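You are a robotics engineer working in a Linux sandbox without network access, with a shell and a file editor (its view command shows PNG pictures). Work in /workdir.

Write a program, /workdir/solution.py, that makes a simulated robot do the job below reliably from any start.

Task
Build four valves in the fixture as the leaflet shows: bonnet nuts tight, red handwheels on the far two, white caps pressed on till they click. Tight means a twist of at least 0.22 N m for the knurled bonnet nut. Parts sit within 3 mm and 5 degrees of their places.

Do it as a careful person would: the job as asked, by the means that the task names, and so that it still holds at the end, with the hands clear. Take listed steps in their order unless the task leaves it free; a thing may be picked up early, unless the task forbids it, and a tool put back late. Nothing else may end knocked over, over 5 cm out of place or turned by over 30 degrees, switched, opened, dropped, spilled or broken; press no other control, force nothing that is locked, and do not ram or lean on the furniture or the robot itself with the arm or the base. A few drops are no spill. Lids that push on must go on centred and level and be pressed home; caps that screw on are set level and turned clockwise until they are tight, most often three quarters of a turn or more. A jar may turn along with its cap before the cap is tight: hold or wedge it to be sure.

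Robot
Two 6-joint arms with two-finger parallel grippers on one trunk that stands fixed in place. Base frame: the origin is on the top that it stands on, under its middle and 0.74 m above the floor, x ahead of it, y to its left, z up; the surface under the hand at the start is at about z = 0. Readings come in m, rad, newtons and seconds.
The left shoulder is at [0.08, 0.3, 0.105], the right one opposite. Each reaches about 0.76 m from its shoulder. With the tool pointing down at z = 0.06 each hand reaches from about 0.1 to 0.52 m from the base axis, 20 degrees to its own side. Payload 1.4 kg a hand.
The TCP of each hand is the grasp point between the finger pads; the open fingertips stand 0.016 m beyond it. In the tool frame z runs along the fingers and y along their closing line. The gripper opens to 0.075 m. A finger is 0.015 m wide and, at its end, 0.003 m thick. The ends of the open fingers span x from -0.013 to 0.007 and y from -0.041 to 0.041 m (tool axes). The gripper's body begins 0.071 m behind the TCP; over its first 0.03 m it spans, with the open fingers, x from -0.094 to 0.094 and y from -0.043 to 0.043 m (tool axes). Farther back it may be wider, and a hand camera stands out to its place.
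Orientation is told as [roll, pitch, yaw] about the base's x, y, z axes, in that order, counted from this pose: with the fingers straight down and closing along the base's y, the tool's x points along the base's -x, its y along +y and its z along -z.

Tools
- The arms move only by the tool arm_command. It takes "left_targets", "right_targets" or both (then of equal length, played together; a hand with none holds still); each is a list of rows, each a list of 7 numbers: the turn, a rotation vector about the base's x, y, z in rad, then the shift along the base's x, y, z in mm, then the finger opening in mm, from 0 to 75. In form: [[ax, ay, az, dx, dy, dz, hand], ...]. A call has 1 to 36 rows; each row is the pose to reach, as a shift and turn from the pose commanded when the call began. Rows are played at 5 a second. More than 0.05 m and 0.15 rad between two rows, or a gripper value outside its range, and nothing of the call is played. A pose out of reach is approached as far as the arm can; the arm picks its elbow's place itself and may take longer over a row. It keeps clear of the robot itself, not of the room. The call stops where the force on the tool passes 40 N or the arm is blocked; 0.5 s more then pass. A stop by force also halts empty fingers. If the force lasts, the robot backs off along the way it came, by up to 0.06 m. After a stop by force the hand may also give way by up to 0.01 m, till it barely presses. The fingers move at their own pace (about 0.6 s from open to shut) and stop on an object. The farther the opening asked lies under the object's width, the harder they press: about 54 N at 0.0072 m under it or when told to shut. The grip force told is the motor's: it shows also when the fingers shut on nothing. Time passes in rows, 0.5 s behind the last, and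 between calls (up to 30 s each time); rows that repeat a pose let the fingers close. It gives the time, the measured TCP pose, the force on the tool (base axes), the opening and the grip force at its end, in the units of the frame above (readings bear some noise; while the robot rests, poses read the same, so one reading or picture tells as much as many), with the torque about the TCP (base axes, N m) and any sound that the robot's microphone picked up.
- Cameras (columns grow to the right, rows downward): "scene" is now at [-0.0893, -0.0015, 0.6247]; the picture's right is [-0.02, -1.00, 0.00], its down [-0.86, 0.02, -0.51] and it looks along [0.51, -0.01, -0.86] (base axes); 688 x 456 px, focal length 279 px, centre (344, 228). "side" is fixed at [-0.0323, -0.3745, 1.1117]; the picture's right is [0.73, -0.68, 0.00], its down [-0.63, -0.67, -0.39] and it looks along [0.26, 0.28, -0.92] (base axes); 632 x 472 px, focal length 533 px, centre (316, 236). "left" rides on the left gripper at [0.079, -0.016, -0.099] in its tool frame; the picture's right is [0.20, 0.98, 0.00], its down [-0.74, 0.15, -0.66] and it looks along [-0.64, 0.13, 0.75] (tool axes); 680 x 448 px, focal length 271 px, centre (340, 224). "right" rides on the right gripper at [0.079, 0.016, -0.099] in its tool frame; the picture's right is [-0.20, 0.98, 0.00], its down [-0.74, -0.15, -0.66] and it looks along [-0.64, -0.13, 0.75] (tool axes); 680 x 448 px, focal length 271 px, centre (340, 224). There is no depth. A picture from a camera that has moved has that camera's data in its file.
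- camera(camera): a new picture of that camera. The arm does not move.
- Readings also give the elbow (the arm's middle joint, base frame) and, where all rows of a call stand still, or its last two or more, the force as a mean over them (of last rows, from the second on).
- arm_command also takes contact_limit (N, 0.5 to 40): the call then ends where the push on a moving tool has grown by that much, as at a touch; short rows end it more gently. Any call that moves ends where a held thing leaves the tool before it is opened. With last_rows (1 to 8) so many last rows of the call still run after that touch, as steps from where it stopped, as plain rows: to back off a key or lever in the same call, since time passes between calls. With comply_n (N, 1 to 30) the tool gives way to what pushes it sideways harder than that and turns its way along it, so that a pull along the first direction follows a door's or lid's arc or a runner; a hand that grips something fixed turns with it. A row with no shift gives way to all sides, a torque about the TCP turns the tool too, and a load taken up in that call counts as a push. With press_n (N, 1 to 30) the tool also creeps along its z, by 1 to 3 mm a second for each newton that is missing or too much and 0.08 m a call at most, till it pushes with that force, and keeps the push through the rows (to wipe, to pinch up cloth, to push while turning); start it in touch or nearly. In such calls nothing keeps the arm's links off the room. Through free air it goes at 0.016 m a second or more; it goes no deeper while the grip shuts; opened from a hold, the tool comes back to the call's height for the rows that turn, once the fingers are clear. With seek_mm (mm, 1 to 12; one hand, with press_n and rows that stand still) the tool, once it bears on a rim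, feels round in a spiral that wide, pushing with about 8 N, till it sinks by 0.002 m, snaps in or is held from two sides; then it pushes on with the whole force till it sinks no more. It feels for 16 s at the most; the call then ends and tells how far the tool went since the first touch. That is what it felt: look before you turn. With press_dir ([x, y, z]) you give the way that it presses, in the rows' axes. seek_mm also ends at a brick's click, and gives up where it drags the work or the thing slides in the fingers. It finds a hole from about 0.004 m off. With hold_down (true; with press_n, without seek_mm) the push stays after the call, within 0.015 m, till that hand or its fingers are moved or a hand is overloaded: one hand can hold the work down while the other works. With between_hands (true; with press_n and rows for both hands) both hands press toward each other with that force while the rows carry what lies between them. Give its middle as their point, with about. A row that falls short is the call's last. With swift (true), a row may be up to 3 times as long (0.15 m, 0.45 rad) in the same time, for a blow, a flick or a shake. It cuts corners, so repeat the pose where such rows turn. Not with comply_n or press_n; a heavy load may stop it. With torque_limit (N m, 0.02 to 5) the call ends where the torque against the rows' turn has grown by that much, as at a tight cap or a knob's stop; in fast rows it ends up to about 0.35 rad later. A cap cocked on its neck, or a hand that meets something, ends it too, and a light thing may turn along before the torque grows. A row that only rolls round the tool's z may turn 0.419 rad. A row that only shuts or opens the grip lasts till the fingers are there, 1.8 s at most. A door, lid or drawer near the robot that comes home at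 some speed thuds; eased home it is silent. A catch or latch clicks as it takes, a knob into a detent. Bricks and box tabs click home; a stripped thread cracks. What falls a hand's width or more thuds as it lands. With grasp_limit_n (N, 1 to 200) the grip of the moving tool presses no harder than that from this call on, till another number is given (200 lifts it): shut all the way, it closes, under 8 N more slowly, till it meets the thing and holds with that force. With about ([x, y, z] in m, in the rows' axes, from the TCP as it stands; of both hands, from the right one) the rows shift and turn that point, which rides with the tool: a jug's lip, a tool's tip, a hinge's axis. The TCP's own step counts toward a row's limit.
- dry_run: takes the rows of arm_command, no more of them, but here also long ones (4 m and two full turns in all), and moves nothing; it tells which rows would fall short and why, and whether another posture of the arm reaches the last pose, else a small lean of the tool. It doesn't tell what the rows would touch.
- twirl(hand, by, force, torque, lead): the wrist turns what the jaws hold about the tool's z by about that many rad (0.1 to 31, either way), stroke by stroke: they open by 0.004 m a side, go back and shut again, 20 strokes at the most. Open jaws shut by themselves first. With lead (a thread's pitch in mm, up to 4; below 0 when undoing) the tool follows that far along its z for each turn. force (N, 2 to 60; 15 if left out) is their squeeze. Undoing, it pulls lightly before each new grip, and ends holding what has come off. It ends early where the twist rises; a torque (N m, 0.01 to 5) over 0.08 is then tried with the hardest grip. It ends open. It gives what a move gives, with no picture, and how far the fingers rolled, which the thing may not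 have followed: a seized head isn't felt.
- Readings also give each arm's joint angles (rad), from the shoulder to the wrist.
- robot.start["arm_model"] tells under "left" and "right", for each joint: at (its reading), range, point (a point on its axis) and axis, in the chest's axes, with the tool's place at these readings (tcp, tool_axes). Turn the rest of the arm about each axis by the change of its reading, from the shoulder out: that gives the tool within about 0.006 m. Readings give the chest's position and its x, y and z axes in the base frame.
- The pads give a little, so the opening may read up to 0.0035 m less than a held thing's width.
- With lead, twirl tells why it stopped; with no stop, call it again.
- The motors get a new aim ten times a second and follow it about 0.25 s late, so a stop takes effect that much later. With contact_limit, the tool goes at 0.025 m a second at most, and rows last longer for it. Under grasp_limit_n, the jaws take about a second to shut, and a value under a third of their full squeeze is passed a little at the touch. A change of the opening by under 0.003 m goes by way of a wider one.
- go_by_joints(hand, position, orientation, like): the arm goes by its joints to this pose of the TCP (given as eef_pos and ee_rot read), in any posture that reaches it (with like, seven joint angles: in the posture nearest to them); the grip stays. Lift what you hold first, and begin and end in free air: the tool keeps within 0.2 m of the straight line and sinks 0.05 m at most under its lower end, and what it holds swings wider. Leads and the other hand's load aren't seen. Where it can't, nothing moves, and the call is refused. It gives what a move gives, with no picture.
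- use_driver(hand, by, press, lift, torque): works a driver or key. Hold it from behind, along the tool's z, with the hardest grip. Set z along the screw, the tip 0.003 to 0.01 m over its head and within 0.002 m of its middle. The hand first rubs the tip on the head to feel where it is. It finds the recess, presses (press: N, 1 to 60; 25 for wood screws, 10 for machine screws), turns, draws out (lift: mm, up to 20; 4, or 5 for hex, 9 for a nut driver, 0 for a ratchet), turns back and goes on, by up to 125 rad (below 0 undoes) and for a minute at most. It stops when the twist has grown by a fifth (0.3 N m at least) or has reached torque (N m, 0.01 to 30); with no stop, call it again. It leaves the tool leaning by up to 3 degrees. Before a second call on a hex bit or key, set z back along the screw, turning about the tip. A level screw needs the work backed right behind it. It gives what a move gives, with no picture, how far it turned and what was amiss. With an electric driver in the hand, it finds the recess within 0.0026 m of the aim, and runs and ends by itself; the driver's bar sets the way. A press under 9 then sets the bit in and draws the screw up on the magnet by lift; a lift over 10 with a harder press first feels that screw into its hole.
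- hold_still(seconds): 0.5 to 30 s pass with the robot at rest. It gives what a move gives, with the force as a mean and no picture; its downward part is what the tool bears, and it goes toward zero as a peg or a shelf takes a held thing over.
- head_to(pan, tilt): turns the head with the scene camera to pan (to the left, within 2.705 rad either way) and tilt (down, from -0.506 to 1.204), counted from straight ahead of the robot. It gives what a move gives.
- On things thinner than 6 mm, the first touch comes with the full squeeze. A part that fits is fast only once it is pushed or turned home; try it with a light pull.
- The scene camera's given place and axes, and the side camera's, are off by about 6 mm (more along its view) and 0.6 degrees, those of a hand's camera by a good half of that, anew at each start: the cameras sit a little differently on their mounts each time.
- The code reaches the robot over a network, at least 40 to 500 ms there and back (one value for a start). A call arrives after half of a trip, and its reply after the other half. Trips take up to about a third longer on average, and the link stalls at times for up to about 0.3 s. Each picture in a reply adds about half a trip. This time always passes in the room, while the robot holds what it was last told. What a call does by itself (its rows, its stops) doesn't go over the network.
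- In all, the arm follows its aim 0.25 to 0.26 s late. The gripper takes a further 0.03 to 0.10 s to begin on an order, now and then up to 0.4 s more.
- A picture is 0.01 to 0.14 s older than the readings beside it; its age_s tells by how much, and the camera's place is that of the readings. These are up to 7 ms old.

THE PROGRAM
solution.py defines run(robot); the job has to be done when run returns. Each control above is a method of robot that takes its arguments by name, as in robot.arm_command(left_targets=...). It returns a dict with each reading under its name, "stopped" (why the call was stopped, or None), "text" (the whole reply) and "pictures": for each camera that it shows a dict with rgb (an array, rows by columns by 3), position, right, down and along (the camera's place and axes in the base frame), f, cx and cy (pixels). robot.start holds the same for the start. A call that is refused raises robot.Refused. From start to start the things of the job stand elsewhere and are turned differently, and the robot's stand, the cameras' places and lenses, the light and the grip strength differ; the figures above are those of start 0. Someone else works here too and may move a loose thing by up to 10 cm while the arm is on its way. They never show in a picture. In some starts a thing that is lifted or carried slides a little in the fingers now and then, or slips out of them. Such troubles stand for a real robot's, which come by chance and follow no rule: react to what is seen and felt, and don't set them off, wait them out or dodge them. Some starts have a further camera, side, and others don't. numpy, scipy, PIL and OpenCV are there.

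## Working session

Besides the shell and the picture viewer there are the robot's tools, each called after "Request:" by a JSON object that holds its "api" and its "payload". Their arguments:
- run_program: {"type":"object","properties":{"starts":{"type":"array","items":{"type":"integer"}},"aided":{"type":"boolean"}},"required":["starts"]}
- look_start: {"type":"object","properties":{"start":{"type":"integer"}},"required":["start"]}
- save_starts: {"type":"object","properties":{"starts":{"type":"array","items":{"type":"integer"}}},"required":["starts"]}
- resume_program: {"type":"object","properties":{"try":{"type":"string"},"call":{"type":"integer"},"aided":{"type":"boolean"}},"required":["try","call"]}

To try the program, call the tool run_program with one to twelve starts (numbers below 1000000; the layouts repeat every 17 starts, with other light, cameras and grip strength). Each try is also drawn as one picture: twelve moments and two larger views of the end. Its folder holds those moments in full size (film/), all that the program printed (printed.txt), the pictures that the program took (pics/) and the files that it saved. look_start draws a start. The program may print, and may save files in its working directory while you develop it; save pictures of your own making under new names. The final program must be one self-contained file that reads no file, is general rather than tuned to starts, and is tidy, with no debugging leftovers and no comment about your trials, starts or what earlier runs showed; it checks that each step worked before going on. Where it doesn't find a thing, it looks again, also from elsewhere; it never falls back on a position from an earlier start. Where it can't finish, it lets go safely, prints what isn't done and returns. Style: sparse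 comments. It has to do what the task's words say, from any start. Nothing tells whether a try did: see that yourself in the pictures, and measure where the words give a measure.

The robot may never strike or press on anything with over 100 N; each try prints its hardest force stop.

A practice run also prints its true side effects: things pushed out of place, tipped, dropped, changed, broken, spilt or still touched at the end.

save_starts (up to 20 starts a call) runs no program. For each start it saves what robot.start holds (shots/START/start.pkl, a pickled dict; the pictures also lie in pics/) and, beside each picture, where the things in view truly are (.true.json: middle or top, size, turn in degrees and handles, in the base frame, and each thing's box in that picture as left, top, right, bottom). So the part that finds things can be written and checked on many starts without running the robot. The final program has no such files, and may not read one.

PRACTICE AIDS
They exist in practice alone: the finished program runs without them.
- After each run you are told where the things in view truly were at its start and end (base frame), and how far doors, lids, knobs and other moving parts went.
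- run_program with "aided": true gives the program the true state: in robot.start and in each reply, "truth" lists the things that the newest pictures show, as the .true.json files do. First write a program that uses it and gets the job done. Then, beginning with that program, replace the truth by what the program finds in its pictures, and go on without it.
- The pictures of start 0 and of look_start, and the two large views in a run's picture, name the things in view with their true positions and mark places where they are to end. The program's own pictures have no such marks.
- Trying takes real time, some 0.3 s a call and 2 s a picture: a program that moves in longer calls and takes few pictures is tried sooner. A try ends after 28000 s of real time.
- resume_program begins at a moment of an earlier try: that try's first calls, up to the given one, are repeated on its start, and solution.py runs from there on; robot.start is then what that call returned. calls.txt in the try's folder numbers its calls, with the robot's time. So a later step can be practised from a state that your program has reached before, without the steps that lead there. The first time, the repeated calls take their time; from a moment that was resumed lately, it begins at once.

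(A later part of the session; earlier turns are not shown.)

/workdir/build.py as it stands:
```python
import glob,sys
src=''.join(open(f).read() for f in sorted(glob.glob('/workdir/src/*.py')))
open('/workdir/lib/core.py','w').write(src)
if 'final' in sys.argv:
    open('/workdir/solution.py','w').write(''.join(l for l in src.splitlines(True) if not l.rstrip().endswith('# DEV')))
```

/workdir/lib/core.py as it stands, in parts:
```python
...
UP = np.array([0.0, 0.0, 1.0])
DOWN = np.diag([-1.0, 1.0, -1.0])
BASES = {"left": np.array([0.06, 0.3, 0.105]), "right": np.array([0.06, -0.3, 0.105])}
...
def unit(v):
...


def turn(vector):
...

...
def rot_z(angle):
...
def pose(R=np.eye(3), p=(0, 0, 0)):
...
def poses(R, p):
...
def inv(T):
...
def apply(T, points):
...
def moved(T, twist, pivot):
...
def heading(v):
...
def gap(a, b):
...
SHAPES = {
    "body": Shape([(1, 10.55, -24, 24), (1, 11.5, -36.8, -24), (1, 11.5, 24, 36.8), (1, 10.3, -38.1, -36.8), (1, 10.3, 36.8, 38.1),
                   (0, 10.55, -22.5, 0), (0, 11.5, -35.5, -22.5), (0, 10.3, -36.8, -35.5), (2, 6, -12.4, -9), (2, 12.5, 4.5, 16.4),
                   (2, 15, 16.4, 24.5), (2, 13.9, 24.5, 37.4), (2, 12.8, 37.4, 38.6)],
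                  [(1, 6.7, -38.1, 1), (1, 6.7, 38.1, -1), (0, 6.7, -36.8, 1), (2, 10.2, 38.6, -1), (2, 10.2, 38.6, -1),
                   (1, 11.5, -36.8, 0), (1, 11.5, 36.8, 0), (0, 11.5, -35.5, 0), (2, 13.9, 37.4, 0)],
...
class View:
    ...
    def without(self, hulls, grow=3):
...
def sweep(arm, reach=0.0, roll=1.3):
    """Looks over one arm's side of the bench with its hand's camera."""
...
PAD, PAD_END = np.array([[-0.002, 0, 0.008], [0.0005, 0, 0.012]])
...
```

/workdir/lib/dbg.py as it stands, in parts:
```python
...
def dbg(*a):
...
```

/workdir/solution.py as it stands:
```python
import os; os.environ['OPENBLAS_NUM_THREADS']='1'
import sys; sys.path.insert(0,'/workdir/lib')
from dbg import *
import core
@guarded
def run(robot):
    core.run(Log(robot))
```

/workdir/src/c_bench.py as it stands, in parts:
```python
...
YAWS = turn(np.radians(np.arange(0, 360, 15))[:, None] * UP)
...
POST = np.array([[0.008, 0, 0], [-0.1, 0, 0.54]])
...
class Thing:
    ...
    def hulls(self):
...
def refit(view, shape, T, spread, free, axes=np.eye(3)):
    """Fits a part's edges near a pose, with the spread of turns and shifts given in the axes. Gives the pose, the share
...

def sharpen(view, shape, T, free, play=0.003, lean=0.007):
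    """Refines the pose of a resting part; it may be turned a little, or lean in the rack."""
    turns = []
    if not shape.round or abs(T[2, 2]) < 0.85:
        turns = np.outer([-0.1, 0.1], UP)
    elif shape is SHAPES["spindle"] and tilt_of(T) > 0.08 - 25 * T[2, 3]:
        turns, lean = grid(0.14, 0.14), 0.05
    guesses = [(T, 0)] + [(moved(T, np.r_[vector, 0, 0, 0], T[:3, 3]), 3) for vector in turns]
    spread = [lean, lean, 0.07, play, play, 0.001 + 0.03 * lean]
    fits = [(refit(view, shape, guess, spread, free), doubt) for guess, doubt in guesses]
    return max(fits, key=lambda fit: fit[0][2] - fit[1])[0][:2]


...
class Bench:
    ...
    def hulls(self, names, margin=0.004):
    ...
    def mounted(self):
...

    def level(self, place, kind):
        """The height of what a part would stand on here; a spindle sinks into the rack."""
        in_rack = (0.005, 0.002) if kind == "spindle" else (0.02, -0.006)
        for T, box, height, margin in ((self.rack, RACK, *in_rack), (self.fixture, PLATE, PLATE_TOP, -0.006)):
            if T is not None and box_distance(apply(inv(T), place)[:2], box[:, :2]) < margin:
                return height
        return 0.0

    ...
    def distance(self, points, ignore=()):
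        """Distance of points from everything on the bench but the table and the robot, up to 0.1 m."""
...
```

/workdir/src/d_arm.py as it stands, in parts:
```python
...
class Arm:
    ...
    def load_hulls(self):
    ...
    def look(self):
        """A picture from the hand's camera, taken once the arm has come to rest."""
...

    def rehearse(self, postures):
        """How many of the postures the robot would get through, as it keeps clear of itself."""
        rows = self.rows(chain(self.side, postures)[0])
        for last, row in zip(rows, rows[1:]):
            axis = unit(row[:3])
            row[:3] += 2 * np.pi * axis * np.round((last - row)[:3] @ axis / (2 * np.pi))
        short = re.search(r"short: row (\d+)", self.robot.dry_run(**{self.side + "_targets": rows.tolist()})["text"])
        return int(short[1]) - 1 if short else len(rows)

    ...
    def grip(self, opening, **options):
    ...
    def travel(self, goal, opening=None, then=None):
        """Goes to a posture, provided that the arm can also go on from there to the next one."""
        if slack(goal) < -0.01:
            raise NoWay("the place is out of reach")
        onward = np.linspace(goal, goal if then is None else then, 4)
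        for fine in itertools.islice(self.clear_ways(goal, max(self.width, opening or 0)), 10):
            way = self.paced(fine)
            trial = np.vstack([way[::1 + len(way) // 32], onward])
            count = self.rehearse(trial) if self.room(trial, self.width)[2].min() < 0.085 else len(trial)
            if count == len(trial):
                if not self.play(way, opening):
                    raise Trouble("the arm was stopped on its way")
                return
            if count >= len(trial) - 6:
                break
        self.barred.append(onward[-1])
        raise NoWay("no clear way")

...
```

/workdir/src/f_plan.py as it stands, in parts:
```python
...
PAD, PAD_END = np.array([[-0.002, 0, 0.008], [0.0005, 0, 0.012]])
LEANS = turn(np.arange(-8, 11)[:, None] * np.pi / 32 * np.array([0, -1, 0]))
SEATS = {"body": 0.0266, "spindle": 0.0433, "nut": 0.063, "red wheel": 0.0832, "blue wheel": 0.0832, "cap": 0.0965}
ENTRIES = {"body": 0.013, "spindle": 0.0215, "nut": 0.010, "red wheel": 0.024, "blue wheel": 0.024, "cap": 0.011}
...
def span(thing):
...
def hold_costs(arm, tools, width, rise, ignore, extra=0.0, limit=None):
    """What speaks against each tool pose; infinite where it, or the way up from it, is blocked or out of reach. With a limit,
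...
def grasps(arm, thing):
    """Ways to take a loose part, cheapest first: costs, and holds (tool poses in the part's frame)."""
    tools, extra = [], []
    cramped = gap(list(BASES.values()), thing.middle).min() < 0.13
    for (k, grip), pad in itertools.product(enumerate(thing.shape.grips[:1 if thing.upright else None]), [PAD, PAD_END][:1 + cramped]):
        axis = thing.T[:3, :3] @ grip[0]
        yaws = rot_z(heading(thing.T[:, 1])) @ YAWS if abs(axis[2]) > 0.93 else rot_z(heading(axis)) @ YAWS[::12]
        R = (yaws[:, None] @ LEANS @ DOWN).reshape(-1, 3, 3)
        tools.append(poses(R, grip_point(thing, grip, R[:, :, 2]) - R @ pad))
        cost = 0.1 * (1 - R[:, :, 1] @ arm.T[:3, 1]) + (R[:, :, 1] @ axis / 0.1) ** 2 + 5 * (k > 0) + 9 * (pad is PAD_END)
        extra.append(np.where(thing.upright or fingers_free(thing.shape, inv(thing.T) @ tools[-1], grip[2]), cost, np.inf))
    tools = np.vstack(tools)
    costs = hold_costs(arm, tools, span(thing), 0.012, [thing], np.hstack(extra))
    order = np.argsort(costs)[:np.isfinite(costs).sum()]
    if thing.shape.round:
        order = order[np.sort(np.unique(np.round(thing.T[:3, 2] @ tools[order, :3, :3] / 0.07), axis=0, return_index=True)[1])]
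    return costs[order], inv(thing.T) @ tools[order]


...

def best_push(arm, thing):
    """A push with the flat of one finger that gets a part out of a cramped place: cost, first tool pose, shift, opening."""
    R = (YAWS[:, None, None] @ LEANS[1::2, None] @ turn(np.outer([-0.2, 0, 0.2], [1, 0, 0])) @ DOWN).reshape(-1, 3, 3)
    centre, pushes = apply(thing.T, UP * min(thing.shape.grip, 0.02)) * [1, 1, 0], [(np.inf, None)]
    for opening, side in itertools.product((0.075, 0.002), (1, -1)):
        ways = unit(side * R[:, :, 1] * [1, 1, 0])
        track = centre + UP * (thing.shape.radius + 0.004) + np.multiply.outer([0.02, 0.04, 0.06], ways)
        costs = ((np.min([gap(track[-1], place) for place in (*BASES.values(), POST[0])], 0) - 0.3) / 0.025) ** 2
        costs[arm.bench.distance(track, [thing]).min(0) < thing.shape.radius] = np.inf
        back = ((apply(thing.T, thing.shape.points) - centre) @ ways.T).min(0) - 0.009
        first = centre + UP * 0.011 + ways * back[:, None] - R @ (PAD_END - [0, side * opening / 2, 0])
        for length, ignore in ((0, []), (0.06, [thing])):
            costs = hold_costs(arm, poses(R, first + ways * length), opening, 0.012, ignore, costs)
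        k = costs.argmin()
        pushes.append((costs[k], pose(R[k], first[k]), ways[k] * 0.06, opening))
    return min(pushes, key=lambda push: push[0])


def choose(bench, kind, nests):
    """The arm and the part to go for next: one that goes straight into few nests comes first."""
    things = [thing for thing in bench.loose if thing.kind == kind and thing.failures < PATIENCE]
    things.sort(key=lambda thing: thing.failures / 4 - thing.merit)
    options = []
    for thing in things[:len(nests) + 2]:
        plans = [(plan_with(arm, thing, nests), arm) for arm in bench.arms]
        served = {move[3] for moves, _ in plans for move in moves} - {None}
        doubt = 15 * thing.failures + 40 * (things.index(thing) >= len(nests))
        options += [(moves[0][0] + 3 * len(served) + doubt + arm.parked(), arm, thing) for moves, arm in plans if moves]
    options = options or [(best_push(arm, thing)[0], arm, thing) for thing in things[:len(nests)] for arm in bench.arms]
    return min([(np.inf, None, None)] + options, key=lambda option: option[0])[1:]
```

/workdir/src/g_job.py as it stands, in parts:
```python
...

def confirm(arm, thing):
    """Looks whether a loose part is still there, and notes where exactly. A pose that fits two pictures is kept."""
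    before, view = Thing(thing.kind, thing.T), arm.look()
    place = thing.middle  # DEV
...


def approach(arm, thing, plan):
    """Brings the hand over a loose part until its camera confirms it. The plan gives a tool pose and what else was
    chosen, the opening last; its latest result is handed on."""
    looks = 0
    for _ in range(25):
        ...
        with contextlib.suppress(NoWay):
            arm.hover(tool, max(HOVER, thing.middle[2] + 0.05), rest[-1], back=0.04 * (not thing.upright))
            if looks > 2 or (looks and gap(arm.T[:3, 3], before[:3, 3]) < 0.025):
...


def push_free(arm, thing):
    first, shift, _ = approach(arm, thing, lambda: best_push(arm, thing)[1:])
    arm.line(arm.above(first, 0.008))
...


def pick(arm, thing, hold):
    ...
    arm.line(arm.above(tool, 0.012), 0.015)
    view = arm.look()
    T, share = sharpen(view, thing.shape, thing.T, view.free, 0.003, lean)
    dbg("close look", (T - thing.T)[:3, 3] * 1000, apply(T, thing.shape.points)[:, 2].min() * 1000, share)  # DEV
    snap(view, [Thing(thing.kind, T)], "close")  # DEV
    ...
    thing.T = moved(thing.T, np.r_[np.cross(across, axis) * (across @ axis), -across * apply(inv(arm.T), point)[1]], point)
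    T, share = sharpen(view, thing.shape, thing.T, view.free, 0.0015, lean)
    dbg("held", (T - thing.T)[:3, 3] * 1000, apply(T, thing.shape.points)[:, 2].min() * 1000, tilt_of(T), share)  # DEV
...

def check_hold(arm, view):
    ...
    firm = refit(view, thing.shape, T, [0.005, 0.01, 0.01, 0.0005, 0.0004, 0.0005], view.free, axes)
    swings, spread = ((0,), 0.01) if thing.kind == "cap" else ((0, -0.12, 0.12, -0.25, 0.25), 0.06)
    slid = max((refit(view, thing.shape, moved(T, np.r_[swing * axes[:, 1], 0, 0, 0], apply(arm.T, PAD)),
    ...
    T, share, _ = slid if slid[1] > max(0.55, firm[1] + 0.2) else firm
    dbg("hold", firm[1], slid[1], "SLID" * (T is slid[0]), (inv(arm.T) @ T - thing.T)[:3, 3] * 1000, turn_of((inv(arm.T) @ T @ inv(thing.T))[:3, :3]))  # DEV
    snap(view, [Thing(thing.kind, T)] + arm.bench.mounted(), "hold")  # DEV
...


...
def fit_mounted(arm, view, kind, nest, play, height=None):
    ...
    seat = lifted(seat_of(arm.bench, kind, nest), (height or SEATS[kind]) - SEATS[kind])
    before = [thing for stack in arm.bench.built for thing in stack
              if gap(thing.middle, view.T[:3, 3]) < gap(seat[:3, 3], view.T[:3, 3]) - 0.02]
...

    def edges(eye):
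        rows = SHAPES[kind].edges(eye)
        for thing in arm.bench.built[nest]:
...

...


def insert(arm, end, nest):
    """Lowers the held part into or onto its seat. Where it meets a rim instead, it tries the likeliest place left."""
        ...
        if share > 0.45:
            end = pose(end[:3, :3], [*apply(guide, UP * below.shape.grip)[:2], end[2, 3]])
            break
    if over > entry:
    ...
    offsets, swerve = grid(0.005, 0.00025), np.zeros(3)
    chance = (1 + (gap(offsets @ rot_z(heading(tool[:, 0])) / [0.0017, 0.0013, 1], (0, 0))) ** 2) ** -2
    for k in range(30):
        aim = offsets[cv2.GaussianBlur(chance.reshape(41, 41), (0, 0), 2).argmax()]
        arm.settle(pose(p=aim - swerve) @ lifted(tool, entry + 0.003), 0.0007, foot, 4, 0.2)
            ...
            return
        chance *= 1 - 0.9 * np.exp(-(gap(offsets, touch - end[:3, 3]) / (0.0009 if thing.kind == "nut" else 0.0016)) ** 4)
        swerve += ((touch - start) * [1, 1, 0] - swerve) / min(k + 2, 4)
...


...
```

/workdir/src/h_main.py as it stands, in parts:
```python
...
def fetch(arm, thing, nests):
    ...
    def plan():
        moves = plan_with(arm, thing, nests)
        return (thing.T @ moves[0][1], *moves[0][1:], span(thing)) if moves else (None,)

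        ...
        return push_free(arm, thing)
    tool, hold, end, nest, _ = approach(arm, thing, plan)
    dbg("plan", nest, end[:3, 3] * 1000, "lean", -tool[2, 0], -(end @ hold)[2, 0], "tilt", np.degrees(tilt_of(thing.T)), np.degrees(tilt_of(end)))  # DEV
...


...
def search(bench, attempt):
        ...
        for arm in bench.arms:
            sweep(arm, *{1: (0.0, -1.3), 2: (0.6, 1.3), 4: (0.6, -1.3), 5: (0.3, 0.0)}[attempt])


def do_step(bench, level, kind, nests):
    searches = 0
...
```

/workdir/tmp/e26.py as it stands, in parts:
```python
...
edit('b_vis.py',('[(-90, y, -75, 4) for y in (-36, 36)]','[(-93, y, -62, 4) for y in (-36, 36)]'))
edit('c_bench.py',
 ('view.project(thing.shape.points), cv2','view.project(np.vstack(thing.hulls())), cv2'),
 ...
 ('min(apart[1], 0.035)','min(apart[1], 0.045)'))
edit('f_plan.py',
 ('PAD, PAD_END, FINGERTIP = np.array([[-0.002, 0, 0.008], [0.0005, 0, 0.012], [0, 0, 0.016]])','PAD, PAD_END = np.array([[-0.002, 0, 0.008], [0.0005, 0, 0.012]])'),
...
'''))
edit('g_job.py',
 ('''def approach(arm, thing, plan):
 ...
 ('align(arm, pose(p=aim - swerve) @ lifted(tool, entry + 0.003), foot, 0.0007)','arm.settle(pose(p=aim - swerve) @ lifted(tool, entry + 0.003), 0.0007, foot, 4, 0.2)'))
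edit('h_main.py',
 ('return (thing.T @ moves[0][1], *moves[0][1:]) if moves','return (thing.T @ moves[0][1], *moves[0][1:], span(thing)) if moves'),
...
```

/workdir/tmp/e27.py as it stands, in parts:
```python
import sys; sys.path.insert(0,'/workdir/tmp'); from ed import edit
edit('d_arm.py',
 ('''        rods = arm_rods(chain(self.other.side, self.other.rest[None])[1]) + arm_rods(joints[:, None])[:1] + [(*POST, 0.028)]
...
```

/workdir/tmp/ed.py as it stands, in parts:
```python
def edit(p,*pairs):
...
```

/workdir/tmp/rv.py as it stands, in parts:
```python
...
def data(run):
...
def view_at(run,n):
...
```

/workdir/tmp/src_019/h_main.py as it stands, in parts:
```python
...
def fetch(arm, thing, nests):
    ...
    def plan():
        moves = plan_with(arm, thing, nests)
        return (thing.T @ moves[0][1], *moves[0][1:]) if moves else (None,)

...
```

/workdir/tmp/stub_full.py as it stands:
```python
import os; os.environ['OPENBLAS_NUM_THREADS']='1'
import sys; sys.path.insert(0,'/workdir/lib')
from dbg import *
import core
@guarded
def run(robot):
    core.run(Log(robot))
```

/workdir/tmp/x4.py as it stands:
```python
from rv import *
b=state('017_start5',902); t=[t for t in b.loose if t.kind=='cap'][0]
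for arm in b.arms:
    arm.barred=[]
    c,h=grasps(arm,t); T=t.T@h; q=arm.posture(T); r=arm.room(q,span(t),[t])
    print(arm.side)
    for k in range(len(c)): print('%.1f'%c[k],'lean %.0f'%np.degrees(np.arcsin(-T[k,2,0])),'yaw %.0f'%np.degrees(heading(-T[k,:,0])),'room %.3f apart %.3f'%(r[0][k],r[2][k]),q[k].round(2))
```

```bash
cd /workdir; cat > tmp/e28.py <<'EOF'
import sys; sys.path.insert(0,'/workdir/tmp'); from ed import edit
edit('c_bench.py',
 ('''def sharpen(view, shape, T, free, play=0.003, lean=0.007):
    """Refines the pose of a resting part; it may be turned a little, or lean in the rack."""
''','''def sharpen(view, shape, T, free, play=0.003, lean=0.007, across=None):
    """Refines the pose of a resting part; it may be turned a little, or lean in the rack. Fingers may hold it across."""
'''),
 ('''    spread = [lean, lean, 0.07, play, play, 0.001 + 0.03 * lean]
    fits = [(refit(view, shape, guess, spread, free), doubt) for guess, doubt in guesses]
''','''    yaw, narrow = (0, play) if across is None else (heading(across), 0.0005)
    spread = [lean, lean, 0.07, narrow, play, 0.001 + 0.03 * lean]
    fits = [(refit(view, shape, guess, spread, free, rot_z(yaw)), doubt) for guess, doubt in guesses]
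'''),
 ('''    def level(self, place, kind):''','''    def hulls_before(self, view, place):
        """The outlines of the parts that may hide a place from a camera."""
        things = self.mounted() + [thing for thing in self.loose if thing.merit > 0.7]
        eye = view.T[:3, 3]
        return [hull for thing in things if gap(thing.middle, eye) < gap(place, eye) - 0.02 for hull in thing.hulls()]

    def level(self, place, kind):'''))
edit('d_arm.py',
 ('''    def rehearse(self, postures):
        """How many of the postures the robot would get through, as it keeps clear of itself."""
''','''    def rehearse(self, postures, opening):
        """How many of the postures the robot would get through, as it keeps clear of itself with the fingers as they are."""
        if opening and abs(opening - self.width) > 0.004:
            self.grip(opening)
'''),
 ('self.rehearse(trial) if','self.rehearse(trial, opening) if'))
edit('f_plan.py',
 ('''SEATS = {"body"''','''ROLLS = turn(np.outer([0, -0.17, 0.17], [1, 0, 0])) @ DOWN
SEATS = {"body"'''),
 ('R = (yaws[:, None] @ LEANS @ DOWN).reshape(-1, 3, 3)','R = (yaws[:, None, None] @ LEANS[:, None] @ ROLLS[:1 + 2 * cramped]).reshape(-1, 3, 3)'),
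 ('''    order = np.argsort(costs)[:np.isfinite(costs).sum()]
''','''    sight = np.linspace((tools @ arm.mount)[:, :3, 3], thing.middle, 9)[:-2]
    costs += 6 * (arm.bench.distance(sight, [thing]).min(0) < 0.012)
    order = np.argsort(costs)[:np.isfinite(costs).sum()]
'''),
 ('def best_push(','def choose(','''def best_push(arm, thing):
    """A push with the flat of the shut fingers that gets a part out of a cramped place: cost, first tool pose, shift."""
    R = (YAWS[:, None, None] @ LEANS[1::2, None] @ ROLLS).reshape(-1, 3, 3)
    R, ways = np.vstack([R, R]), unit(np.vstack([R[:, :, 1], -R[:, :, 1]]) * [1, 1, 0])
    centre = apply(thing.T, UP * min(thing.shape.grip, 0.02)) * [1, 1, 0]
    track = centre + UP * (thing.shape.radius + 0.004) + np.multiply.outer([0.02, 0.04, 0.06], ways)
    costs = ((np.min([gap(track[-1], place) for place in (*BASES.values(), POST[0])], 0) - 0.3) / 0.035) ** 2
    costs[arm.bench.distance(track, [thing]).min(0) < thing.shape.radius] = np.inf
    back = ((apply(thing.T, thing.shape.points) - centre) @ ways.T).min(0) - 0.012
    first = centre + UP * 0.012 + ways * back[:, None] - R @ PAD_END
    for length in (0, 0.065):
        costs = hold_costs(arm, poses(R, first + ways * length), 0.002, 0.012, [thing], costs)
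    k = costs.argmin()
    return costs[k], pose(R[k], first[k]) if np.isfinite(costs[k]) else None, ways[k] * length


'''))
edit('g_job.py',
 ('''def approach(arm, thing, plan):
    """Brings the hand over a loose part until its camera confirms it. The plan gives a tool pose and what else was
    chosen, the opening last; its latest result is handed on."""
''','''def approach(arm, thing, opening, plan):
    """Brings the hand over a loose part until its camera confirms it. The plan gives a tool pose and what else was
    chosen; its latest result is handed on."""
'''),
 ('rest[-1], back','opening, back'),
 ('first, shift, _ = approach(arm, thing, lambda','first, shift = approach(arm, thing, 0.002, lambda'),
 ('''    view = arm.look()
    T, share = sharpen(view, thing.shape, thing.T, view.free, 0.003, lean)
''','''    view = look_at(arm, thing)
    T, share = sharpen(view, thing.shape, thing.T, view.free, 0.003, lean)
'''),
 ('''    view = arm.look()
    across, point''','''    view = look_at(arm, thing)
    across, point'''),
 ('view.free, 0.0015, lean)','view.free, 0.0015, lean, across)'),
 ('def confirm(arm, thing):','''def look_at(arm, thing):
    view = arm.look()
    view.free = view.without(arm.bench.hulls_before(view, thing.middle))
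    return view


def confirm(arm, thing):'''),
 ('''    before = [thing for stack''','''
    def edges(eye):''','''    free = view.without(arm.bench.hulls_before(view, seat[:3, 3]) + arm.load_hulls(), 2)
'''),
 ('''    swings, spread = ((0,)''','''    dbg("hold"''','''    turns, spread = np.outer([0, -0.12, 0.12, -0.25, 0.25], axes[:, 1]), 0.06
    if thing.kind == "cap":
        turns, spread = turns[:1], 0.01
    elif not thing.shape.round:
        turns = np.vstack([turns, np.outer([-0.12, 0.12, -0.25, 0.25], T[:3, 2])])
    slid = max((refit(view, thing.shape, moved(T, np.r_[vector, 0, 0, 0], apply(T, UP * thing.shape.grip)),
                      [0.01, spread, 0.03, 0.002, 0.0004, 0.004], view.free, axes) for vector in turns), key=lambda fit: fit[1])
    T, share, _ = slid if slid[1] > max(0.55, firm[1] + (0.2 if thing.shape.round else 0.12)) else firm
'''),
 ('''            end = pose(end[:3, :3], [*apply(guide, UP * below.shape.grip)[:2], end[2, 3]])
''','''            end = pose(p=(apply(guide, UP * below.shape.grip) - end[:3, 3]) * [0.6, 0.6, 0]) @ end
'''),
 ('[0.0017, 0.0013, 1]','[0.0022, 0.0018, 1]'),
 ('''    for k in range(30):
''','''    catch, tries = {"nut": (0.0014, 22), "body": (0.0026, 10)}.get(thing.kind, (0.0026, 14))
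    for k in range(tries):
'''),
 ('1 - 0.9 * np.exp(-(gap(offsets, touch - end[:3, 3]) / (0.0009 if thing.kind == "nut" else 0.0016)) ** 4)','1 - 0.8 * np.exp(-(gap(offsets, touch - end[:3, 3]) / catch) ** 2)'))
edit('h_main.py',
 ('return (thing.T @ moves[0][1], *moves[0][1:], span(thing)) if moves','return (thing.T @ moves[0][1], *moves[0][1:]) if moves'),
 ('tool, hold, end, nest, _ = approach(arm, thing, plan)','tool, hold, end, nest = approach(arm, thing, span(thing), plan)'),
 ('''            sweep(arm, *{1: (0.0, -1.3), 2: (0.6, 1.3), 4: (0.6, -1.3), 5: (0.3, 0.0)}[attempt])
''','''            sweep(arm, *{1: (0.0, -1.3), 2: (0.6, 1.3), 4: (0.6, -1.3), 5: (0.3, 0.0)}[attempt])
    for thing in bench.loose:
        thing.failures *= 0.9
'''))
EOF
python3 tmp/e28.py; python3 build.py; cd tmp; python3 x4.py; python3 x7.py; cat n3.py | head -40
```

```text
left
49.9 lean -39 yaw 15 room 0.018 apart 0.024 [-0.22  0.25  0.8  -0.3  -0.13  0.35]
55.7 lean -34 yaw 15 room 0.017 apart 0.021 [-0.24  0.15  0.84 -0.33 -0.11  0.4 ]
60.3 lean -39 yaw 15 room 0.014 apart 0.020 [-0.08  0.2   0.85 -0.33 -0.21  0.25]
61.9 lean -28 yaw -0 room 0.015 apart 0.019 [-0.43  0.07  0.84 -0.34 -0.05  0.36]
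66.8 lean -34 yaw 15 room 0.014 apart 0.017 [-0.1   0.09  0.89 -0.36 -0.19  0.29]
68.5 lean -22 yaw -0 room 0.015 apart 0.017 [-0.46 -0.04  0.88 -0.36 -0.02  0.41]
74.5 lean -28 yaw 15 room 0.014 apart 0.015 [-0.12 -0.03  0.92 -0.37 -0.17  0.32]
75.9 lean -17 yaw -0 room 0.015 apart 0.014 [-0.5  -0.15  0.92 -0.38  0.    0.46]
83.2 lean -23 yaw 15 room 0.013 apart 0.012 [-0.15 -0.15  0.96 -0.39 -0.15  0.37]
83.9 lean -11 yaw -0 room 0.015 apart 0.012 [-0.55 -0.26  0.95 -0.39  0.04  0.52]
92.8 lean -6 yaw -0 room 0.012 apart 0.010 [-0.6  -0.36  0.99 -0.39  0.07  0.58]
98.8 lean -17 yaw 15 room 0.011 apart 0.008 [-0.19 -0.27  0.99 -0.4  -0.13  0.42]
right
100.2 lean -39 yaw -15 room 0.011 apart 0.010 [ 1.23  1.08 -0.73 -0.53  0.67 -1.55]
105.3 lean -34 yaw -15 room 0.011 apart 0.009 [ 1.25  1.06 -0.74 -0.51  0.57 -1.56]
111.3 lean -28 yaw -15 room 0.011 apart 0.007 [ 1.27  1.04 -0.76 -0.48  0.47 -1.57]
017_start5 [0.116 0.254 0.008] [0.059 0.308 0.   ]
left move 87.41064204310268 grasp [49.905]
import sys,re,glob; sys.path[:0]=['/workdir/lib','/workdir']
from dbg import *
from core import *
from scipy.optimize import minimize
from scipy.special import expit
def vec(s): return [np.array([float(x) for x in m.split()]) for m in re.findall(r'\[([^\]]*)\]',s)]
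kind=sys.argv[1]; D=[]
for f in [f for r in sys.argv[2:] for f in sorted(glob.glob(f'/workdir/runs/{r}_*/trace.txt'))]:
    snaps={n:(T,th) for n,tag,T,th in records(f.replace('trace.txt','snaps.pkl')) if tag=='hold'}
    cur=None;out=[]
    for l in open(f):
        if re.match(r'(\d+) (FETCH|FASTEN)',l):
            cur=dict(a=[],s=[],n=int(l.split()[0]),side=l.split()[2]) if 'FETCH' in l and kind in l else None
            if cur: out.append(cur)
        if not cur: continue
        w=l.split()+['','']
        if w[1]=='held': cur['z']=float(l.split(']')[1].split()[0])
        if w[1]=='hold' and 'ray' not in cur:
            T,th=snaps[int(w[0])]; cur['ray']=unit(th[0][1][:3,3]+[0,0,.012]-T[:3,3])
        if w[1]=='mounted' and 'm' not in cur: cur['m']=vec(l)[0]
        if w[1]=='aligned': cur['a'].append(vec(l)[1])
        if w[1]=='sunk': cur['s'].append(vec(l))
    for c in out:
        if not c['s']: continue
        u=unit(c['ray']*[1,1,0]); B=np.array([u,np.cross(UP,u)]).T; s=np.array(c['s']); a=np.array(c['a'])[:len(s)]; bad=s[:,0,2]>5
        tan=gap(c['ray'],(0,0))/-c['ray'][2]
        corr=c['z']*tan if '/017' in f else 1.15*gap(c['ray'],(0,0))*c['z']*np.exp(-(c['z']/1.8)**2)
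        sw=(s[bad,1]-a[bad]).sum(0)/(bad.sum()+1)
        D.append((a@B,sw@B,bad,c['m']@B,c['z'],corr,1 if c['side']=='left' else -1,tan))
G=grid(5,0.25,np.eye(2))
names='bu bv gu gv z side su sv r s al tan'.split()
x0=np.array([0,0,0,0,0.5,0,1,1,0.8,0.3,0.5,0.])
def nll(x):
    bu,bv,gu,gv,z,sd,su,sv,r,s,al,tn=x; t=0
    for a,sw,bad,g,hz,corr,side,tan in D:
        mu=np.array([bu+gu*g[0]+z*hz-corr+tn*(tan-1.15),bv+gv*g[1]+sd*side])
        pr=np.exp(-0.5*(((G-mu)/[su,sv])**2).sum(1)); pr/=pr.sum()+1e-300
        p=expit((r-np.linalg.norm(G[:,None]-a-al*sw,axis=2))/abs(s))
        t-=np.log(pr@np.where(bad,1-p,p).prod(1)+1e-9)
    return t+0.5*(((x-x0)/[2,2,1,1,1,1,1,1,1,.3,.4,1.5])**2).sum()Traceback (most recent call last):
  File "/workdir/tmp/x7.py", line 12, in <module>
    print(' push %.0f'%c,'lean %.0f'%np.degrees(np.arcsin(-first[2,0])),rest,q,np.ravel(arm.room([q],rest[1])),'%.1fs'%(time.time()-t0))
                                                                                                     ~~~~^^^
IndexError: list index out of range
```

```bash
cd /workdir; cat > tmp/e29.py <<'EOF'
import sys; sys.path.insert(0,'/workdir/tmp'); from ed import edit
edit('g_job.py',('np.r_[vector, 0, 0, 0], apply(T, UP * thing.shape.grip)),','np.r_[vector, 0, 0, 0], apply(arm.T, PAD)),'))
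EOF
python3 tmp/e29.py; python3 build.py; cd tmp; sed -i 's/rest\[1\]/0.002/' x7.py; python3 x7.py
cat > x14.py <<'EOF'
from rv import *
import collections
out=collections.defaultdict(list)
for run in sys.argv[1:]:
    L,R,St=data(run); prev=None
    for n,tag,VT,things in R:
        if tag=='close': prev=things[0]
        if tag!='held': continue
        b,a,v=view_at(run,n); kind,T0=things[0]; sh=SHAPES[kind]
        if T0[2,2]<0.95: continue
        across=a.T[:3,1]; T=prev[1]; point=apply(T,UP*sh.grip); axis=T[:3,2]
        T=moved(T,np.r_[np.cross(across, axis) * (across @ axis), -across * apply(inv(a.T), point)[1]], point)
        Ta,sa=sharpen(v,sh,T,v.free,0.0015)
        free=v.without(b.hulls_before(v,apply(T,sh.middle)))
        Tb,sb=sharpen(v,sh,T,free,0.0015,0.007,across)
        la,lb=[apply(inv(a.T)@t,UP*sh.grip)[1]*1000 for t in (Ta,Tb)]
        out[run,a.side].append((la,lb,sa,sb))
        if abs(sa-sb)>0.08 or np.abs(Ta-Tb)[:3,3].max()>0.0008 or sb<0.5: print(run,n,kind,'%.2f %.2f lat %.1f %.1f'%(sa,sb,la,lb),(Tb-Ta)[:3,3]*1000)
for k,v in out.items(): print(k,len(v),np.mean(v,0),np.std(v,0))
EOF
time python3 x14.py 019_start28 019_start33 019_start19 019_start44 019_start37
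```

```text
017_start5 [0.116 0.254 0.008] [0.059 0.308 0.   ]
left move 87.41064204310268 grasp [49.905]
 push 87 lean -39 [array([ 0.01 , -0.064, -0.   ])] [-0.122  0.242  0.831 -0.311 -0.07   0.278] [0.007 0.    0.023] 3.0s
right move 139.20105105551448 grasp [100.182]
 no push
019_start22 [0.108 0.25  0.007] [0.051 0.305 0.   ]
left move 86.11270358304026 grasp [47.537]
 push 83 lean -39 [array([ 0.01 , -0.064, -0.   ])] [-0.121  0.247  0.828 -0.315 -0.076  0.277] [0.007 0.    0.024] 2.9s
right move 136.638875945224 grasp [100.089]
 no push
019_start5 [0.104 0.247 0.007] [0.059 0.307 0.   ]
left move 114.91311487907291 grasp [77.478]
 push 142 lean -39 [array([ 0.01 , -0.064, -0.   ])] [-0.167  0.204  0.878 -0.333 -0.1    0.314] [0.007 0.    0.011] 2.5s
right move [] grasp []
 no push
019_start28 574 nut 0.62 0.77 lat 0.2 0.1 [ 1.933 -0.087 -1.056]
019_start28 1054 cap 0.49 0.91 lat -2.8 0.1 [2.395 1.495 1.215]
019_start33 234 spindle 0.46 0.64 lat -2.1 -0.2 [-1.904  1.562 -0.039]
019_start33 527 nut 0.62 0.75 lat 0.1 -0.1 [ 1.716 -0.606 -0.901]
019_start19 108 body 0.68 0.65 lat 0.1 0.2 [-0.674  1.212 -1.844]
019_start19 134 body 0.67 0.60 lat 0.1 0.0 [-0.902 -0.232 -1.507]
019_start19 798 cap 0.56 0.45 lat -0.1 -0.0 [ 0.111  0.108 -0.144]
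019_start44 162 body 0.64 0.56 lat 0.2 -0.1 [-0.622  0.222 -0.682]
019_start44 350 nut 0.69 0.85 lat 0.2 0.1 [ 1.077  0.916 -0.67 ]
019_start44 549 nut 0.62 0.77 lat 0.2 0.1 [ 0.495  1.671 -0.832]
('019_start28', 'right') 9 [0.059 0.048 0.774 0.789] [0.129 0.108 0.136 0.133]
('019_start28', 'left') 13 [-0.095  0.11   0.738  0.763] [0.779 0.125 0.114 0.103]
('019_start33', 'right') 19 [-0.04   0.046  0.772  0.778] [0.498 0.099 0.124 0.101]
('019_start33', 'left') 3 [0.173 0.136 0.781 0.774] [0.089 0.066 0.078 0.035]
('019_start19', 'right') 9 [0.039 0.039 0.789 0.787] [0.089 0.092 0.105 0.113]
('019_start19', 'left') 11 [-0.003  0.004  0.744  0.729] [0.136 0.1   0.1   0.134]
('019_start44', 'left') 1 [-0.485 -0.343  0.573  0.569] [0. 0. 0. 0.]
('019_start44', 'right') 22 [-0.    -0.015  0.801  0.814] [0.152 0.124 0.113 0.112]
('019_start37', 'left') 13 [-0.035 -0.03   0.78   0.782] [0.137 0.117 0.098 0.098]
('019_start37', 'right') 7 [0.102 0.08  0.741 0.74 ] [0.133 0.115 0.108 0.113]
real	0m9.657s
user	0m8.828s
sys	0m0.542s
```

```bash
cd /workdir; cat > tmp/e30.py <<'EOF'
import sys; sys.path.insert(0,'/workdir/tmp'); from ed import edit
edit('g_job.py',('''    T, share = sharpen(view, thing.shape, thing.T, view.free, 0.0015, lean, across)
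''','''    T, share = max((sharpen(view, thing.shape, thing.T, view.free, 0.0015, lean, way) for way in (across, None)), key=lambda fit: fit[1])
'''))
EOF
python3 tmp/e30.py; python3 build.py; cd tmp; (time python3 p5.py 1 0 3 > p5a.txt 2>&1) & (python3 p5.py 2 4 12 > p5b.txt 2>&1); wait; cat p5a.txt p5b.txt; ls ../runs | grep 015
```

```text
0 body 46 [0.28 0.41] l32:-6/40>0 l2:11/11>0 4.1s
0 body 82 [0.21 0.26] l59:45/-16>23 l2:11/11>0 7.4s
0 body 122 [ 0.26 -0.33] r146:11/11>122 r63:-34/59>30 r2:11/11>0 6.1s
0 body 122 [ 0.19 -0.01] r146:11/11>122 r57:-39/60>23 r2:11/11>0 8.4s
0 spindle 78 [ 0.29 -0.35] r38:-22/55>0 r1:11/11>0 3.5s
0 spindle 78 [0.1  0.03] l159:22/22>78 l39:-23/56>0 l2:11/11>0 4.4s
0 spindle 103 [0.1  0.13] r55:-39/56>8 r1:11/11>0 4.4s
0 nut 180 [ 0.39 -0.28] r90:45/-45>90 r42:-28/46>16 r1:11/11>0 7.0s
0 nut 180 [0.42 0.34] l92:45/-45>90 l42:-28/46>16 l2:11/11>0 7.9s
0 blue wheel 180 [ 0.19 -0.44] r89:45/-45>90 r40:51/-21>18 r1:11/11>0 6.7s
0 cap 90 [0.17 0.13] r46:-22/43>25 r1:11/11>0 6.3s
0 cap 180 [ 0.47 -0.31] r91:45/-39>96 r45:45/-39>12 r1:11/11>0 6.4s
3 body 46 [ 0.44 -0.07] r34:34/-12>0 r2:11/11>0 3.7s
3 body 82 [ 0.15 -0.11] l51:51/-24>7 l2:11/11>0 6.8s
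3 body 122 [ 0.36 -0.29] r148:11/11>122 r57:-39/60>23 r2:11/11>0 6.5s
3 body 122 [ 0.48 -0.23] r72:-22/63>36 r2:11/11>0 2.6s
3 spindle 78 [ 0.36 -0.33] r42:39/-39>0 l1:11/11>0 3.7s
Traceback (most recent call last):
  File "/workdir/tmp/p5.py", line 21, in <module>
    out.append('push'); t.T=pose(p=0.8*(f2-f1)[:3,3])@t.T; continue
                                        ~~^~~
ValueError: operands could not be broadcast together with shapes (3,) (4,4) 
4 body 46 [ 0.18 -0.18] r33:-11/35>0 r29:11/11>0 l2:11/11>0 9.4s
4 body 82 [0.12 0.09] l39:-22/60>0 l2:11/11>0 8.5s
4 body 122 [ 0.36 -0.35] r68:-22/63>36 r29:11/11>0 l2:11/11>0 6.3s
4 body 122 [0.29 0.08] r146:11/11>122 r58:-39/60>23 r29:11/11>0 l2:11/11>0 8.3s
4 spindle 78 [0.22 0.02] l41:39/-39>0 l1:11/11>0 4.2s
4 spindle 78 [0.23 0.43] l47:39/-39>0 l1:11/11>0 3.3s
4 spindle 103 [ 0.39 -0.08] l51:45/-54>4 l1:11/11>0 2.7s
4 nut 180 [ 0.12 -0.04] r93:45/-45>90 r44:-28/46>16 l2:11/11>0 9.7s
4 nut 180 [0.33 0.  ] r92:45/-45>90 r44:-28/46>16 l2:11/11>0 10.0s
4 blue wheel 180 [0.38 0.07] r92:45/-45>90 r43:-28/44>18 l2:11/11>0 10.0s
4 cap 90 [0.36 0.05] l48:-11/46>32 l1:11/11>0 4.9s
4 cap 180 [0.2  0.38] l105:-39/44>96 l45:45/-39>12 l1:11/11>0 9.4s
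12 body 46 [ 0.41 -0.35] r32:-6/40>0 r2:11/11>0 3.7s
12 body 82 [ 0.29 -0.44] r41:-22/60>0 r2:11/11>0 3.8s
12 body 122 [ 0.46 -0.4 ] r60:-39/60>23 r2:11/11>0 3.4s
12 body 122 [ 0.15 -0.04] r145:11/11>122 r57:-39/60>23 r2:11/11>0 9.2s
12 spindle 78 [0.44 0.33] l133:11/11>78 l38:-22/55>0 l1:11/11>0 4.6s
12 spindle 78 [0.24 0.43] l40:45/-33>0 l1:11/11>0 3.4s
12 spindle 103 [ 0.47 -0.41] r132:0/0>103 r51:45/-54>4 r2:17/17>0 3.3s
12 nut 180 [ 0.3  -0.19] r89:45/-45>90 r42:-28/46>16 r2:11/11>0 9.3s
12 nut 180 [ 0.41 -0.34] r89:45/-45>90 r42:-28/46>16 r2:11/11>0 7.6s
12 blue wheel 180 [ 0.14 -0.1 ] r90:45/-45>90 l41:51/-21>18 l2:11/11>0 10.1s
12 cap 90 [0.46 0.19] l73:-6/45>40 l31:-22/17>0 l1:11/11>0 5.0s
12 cap 180 [ 0.25 -0.18] r93:45/-39>96 r45:-39/44>12 r2:17/17>0 7.9s
015_start0
015_start1
015_start10
015_start11
015_start12
015_start16
015_start2
015_start3
015_start4
015_start5
015_start7
015_start9
real	1m37.265s
user	1m35.789s
sys	0m0.183s
```

```bash
cd /workdir; sed -i 's/pose(p=0.8\*(f2-f1)\[:3,3\])/pose(p=0.8*f2)/' tmp/p5.py; cp tmp/stub_full.py solution.py; python3 build.py; rm -rf tmp/src_022; cp -r src tmp/src_022
df -h /workdir | tail -1; du -sh runs
```

```text
/dev/vda        252G   13G   70G  15% /
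9.7G	runs
```

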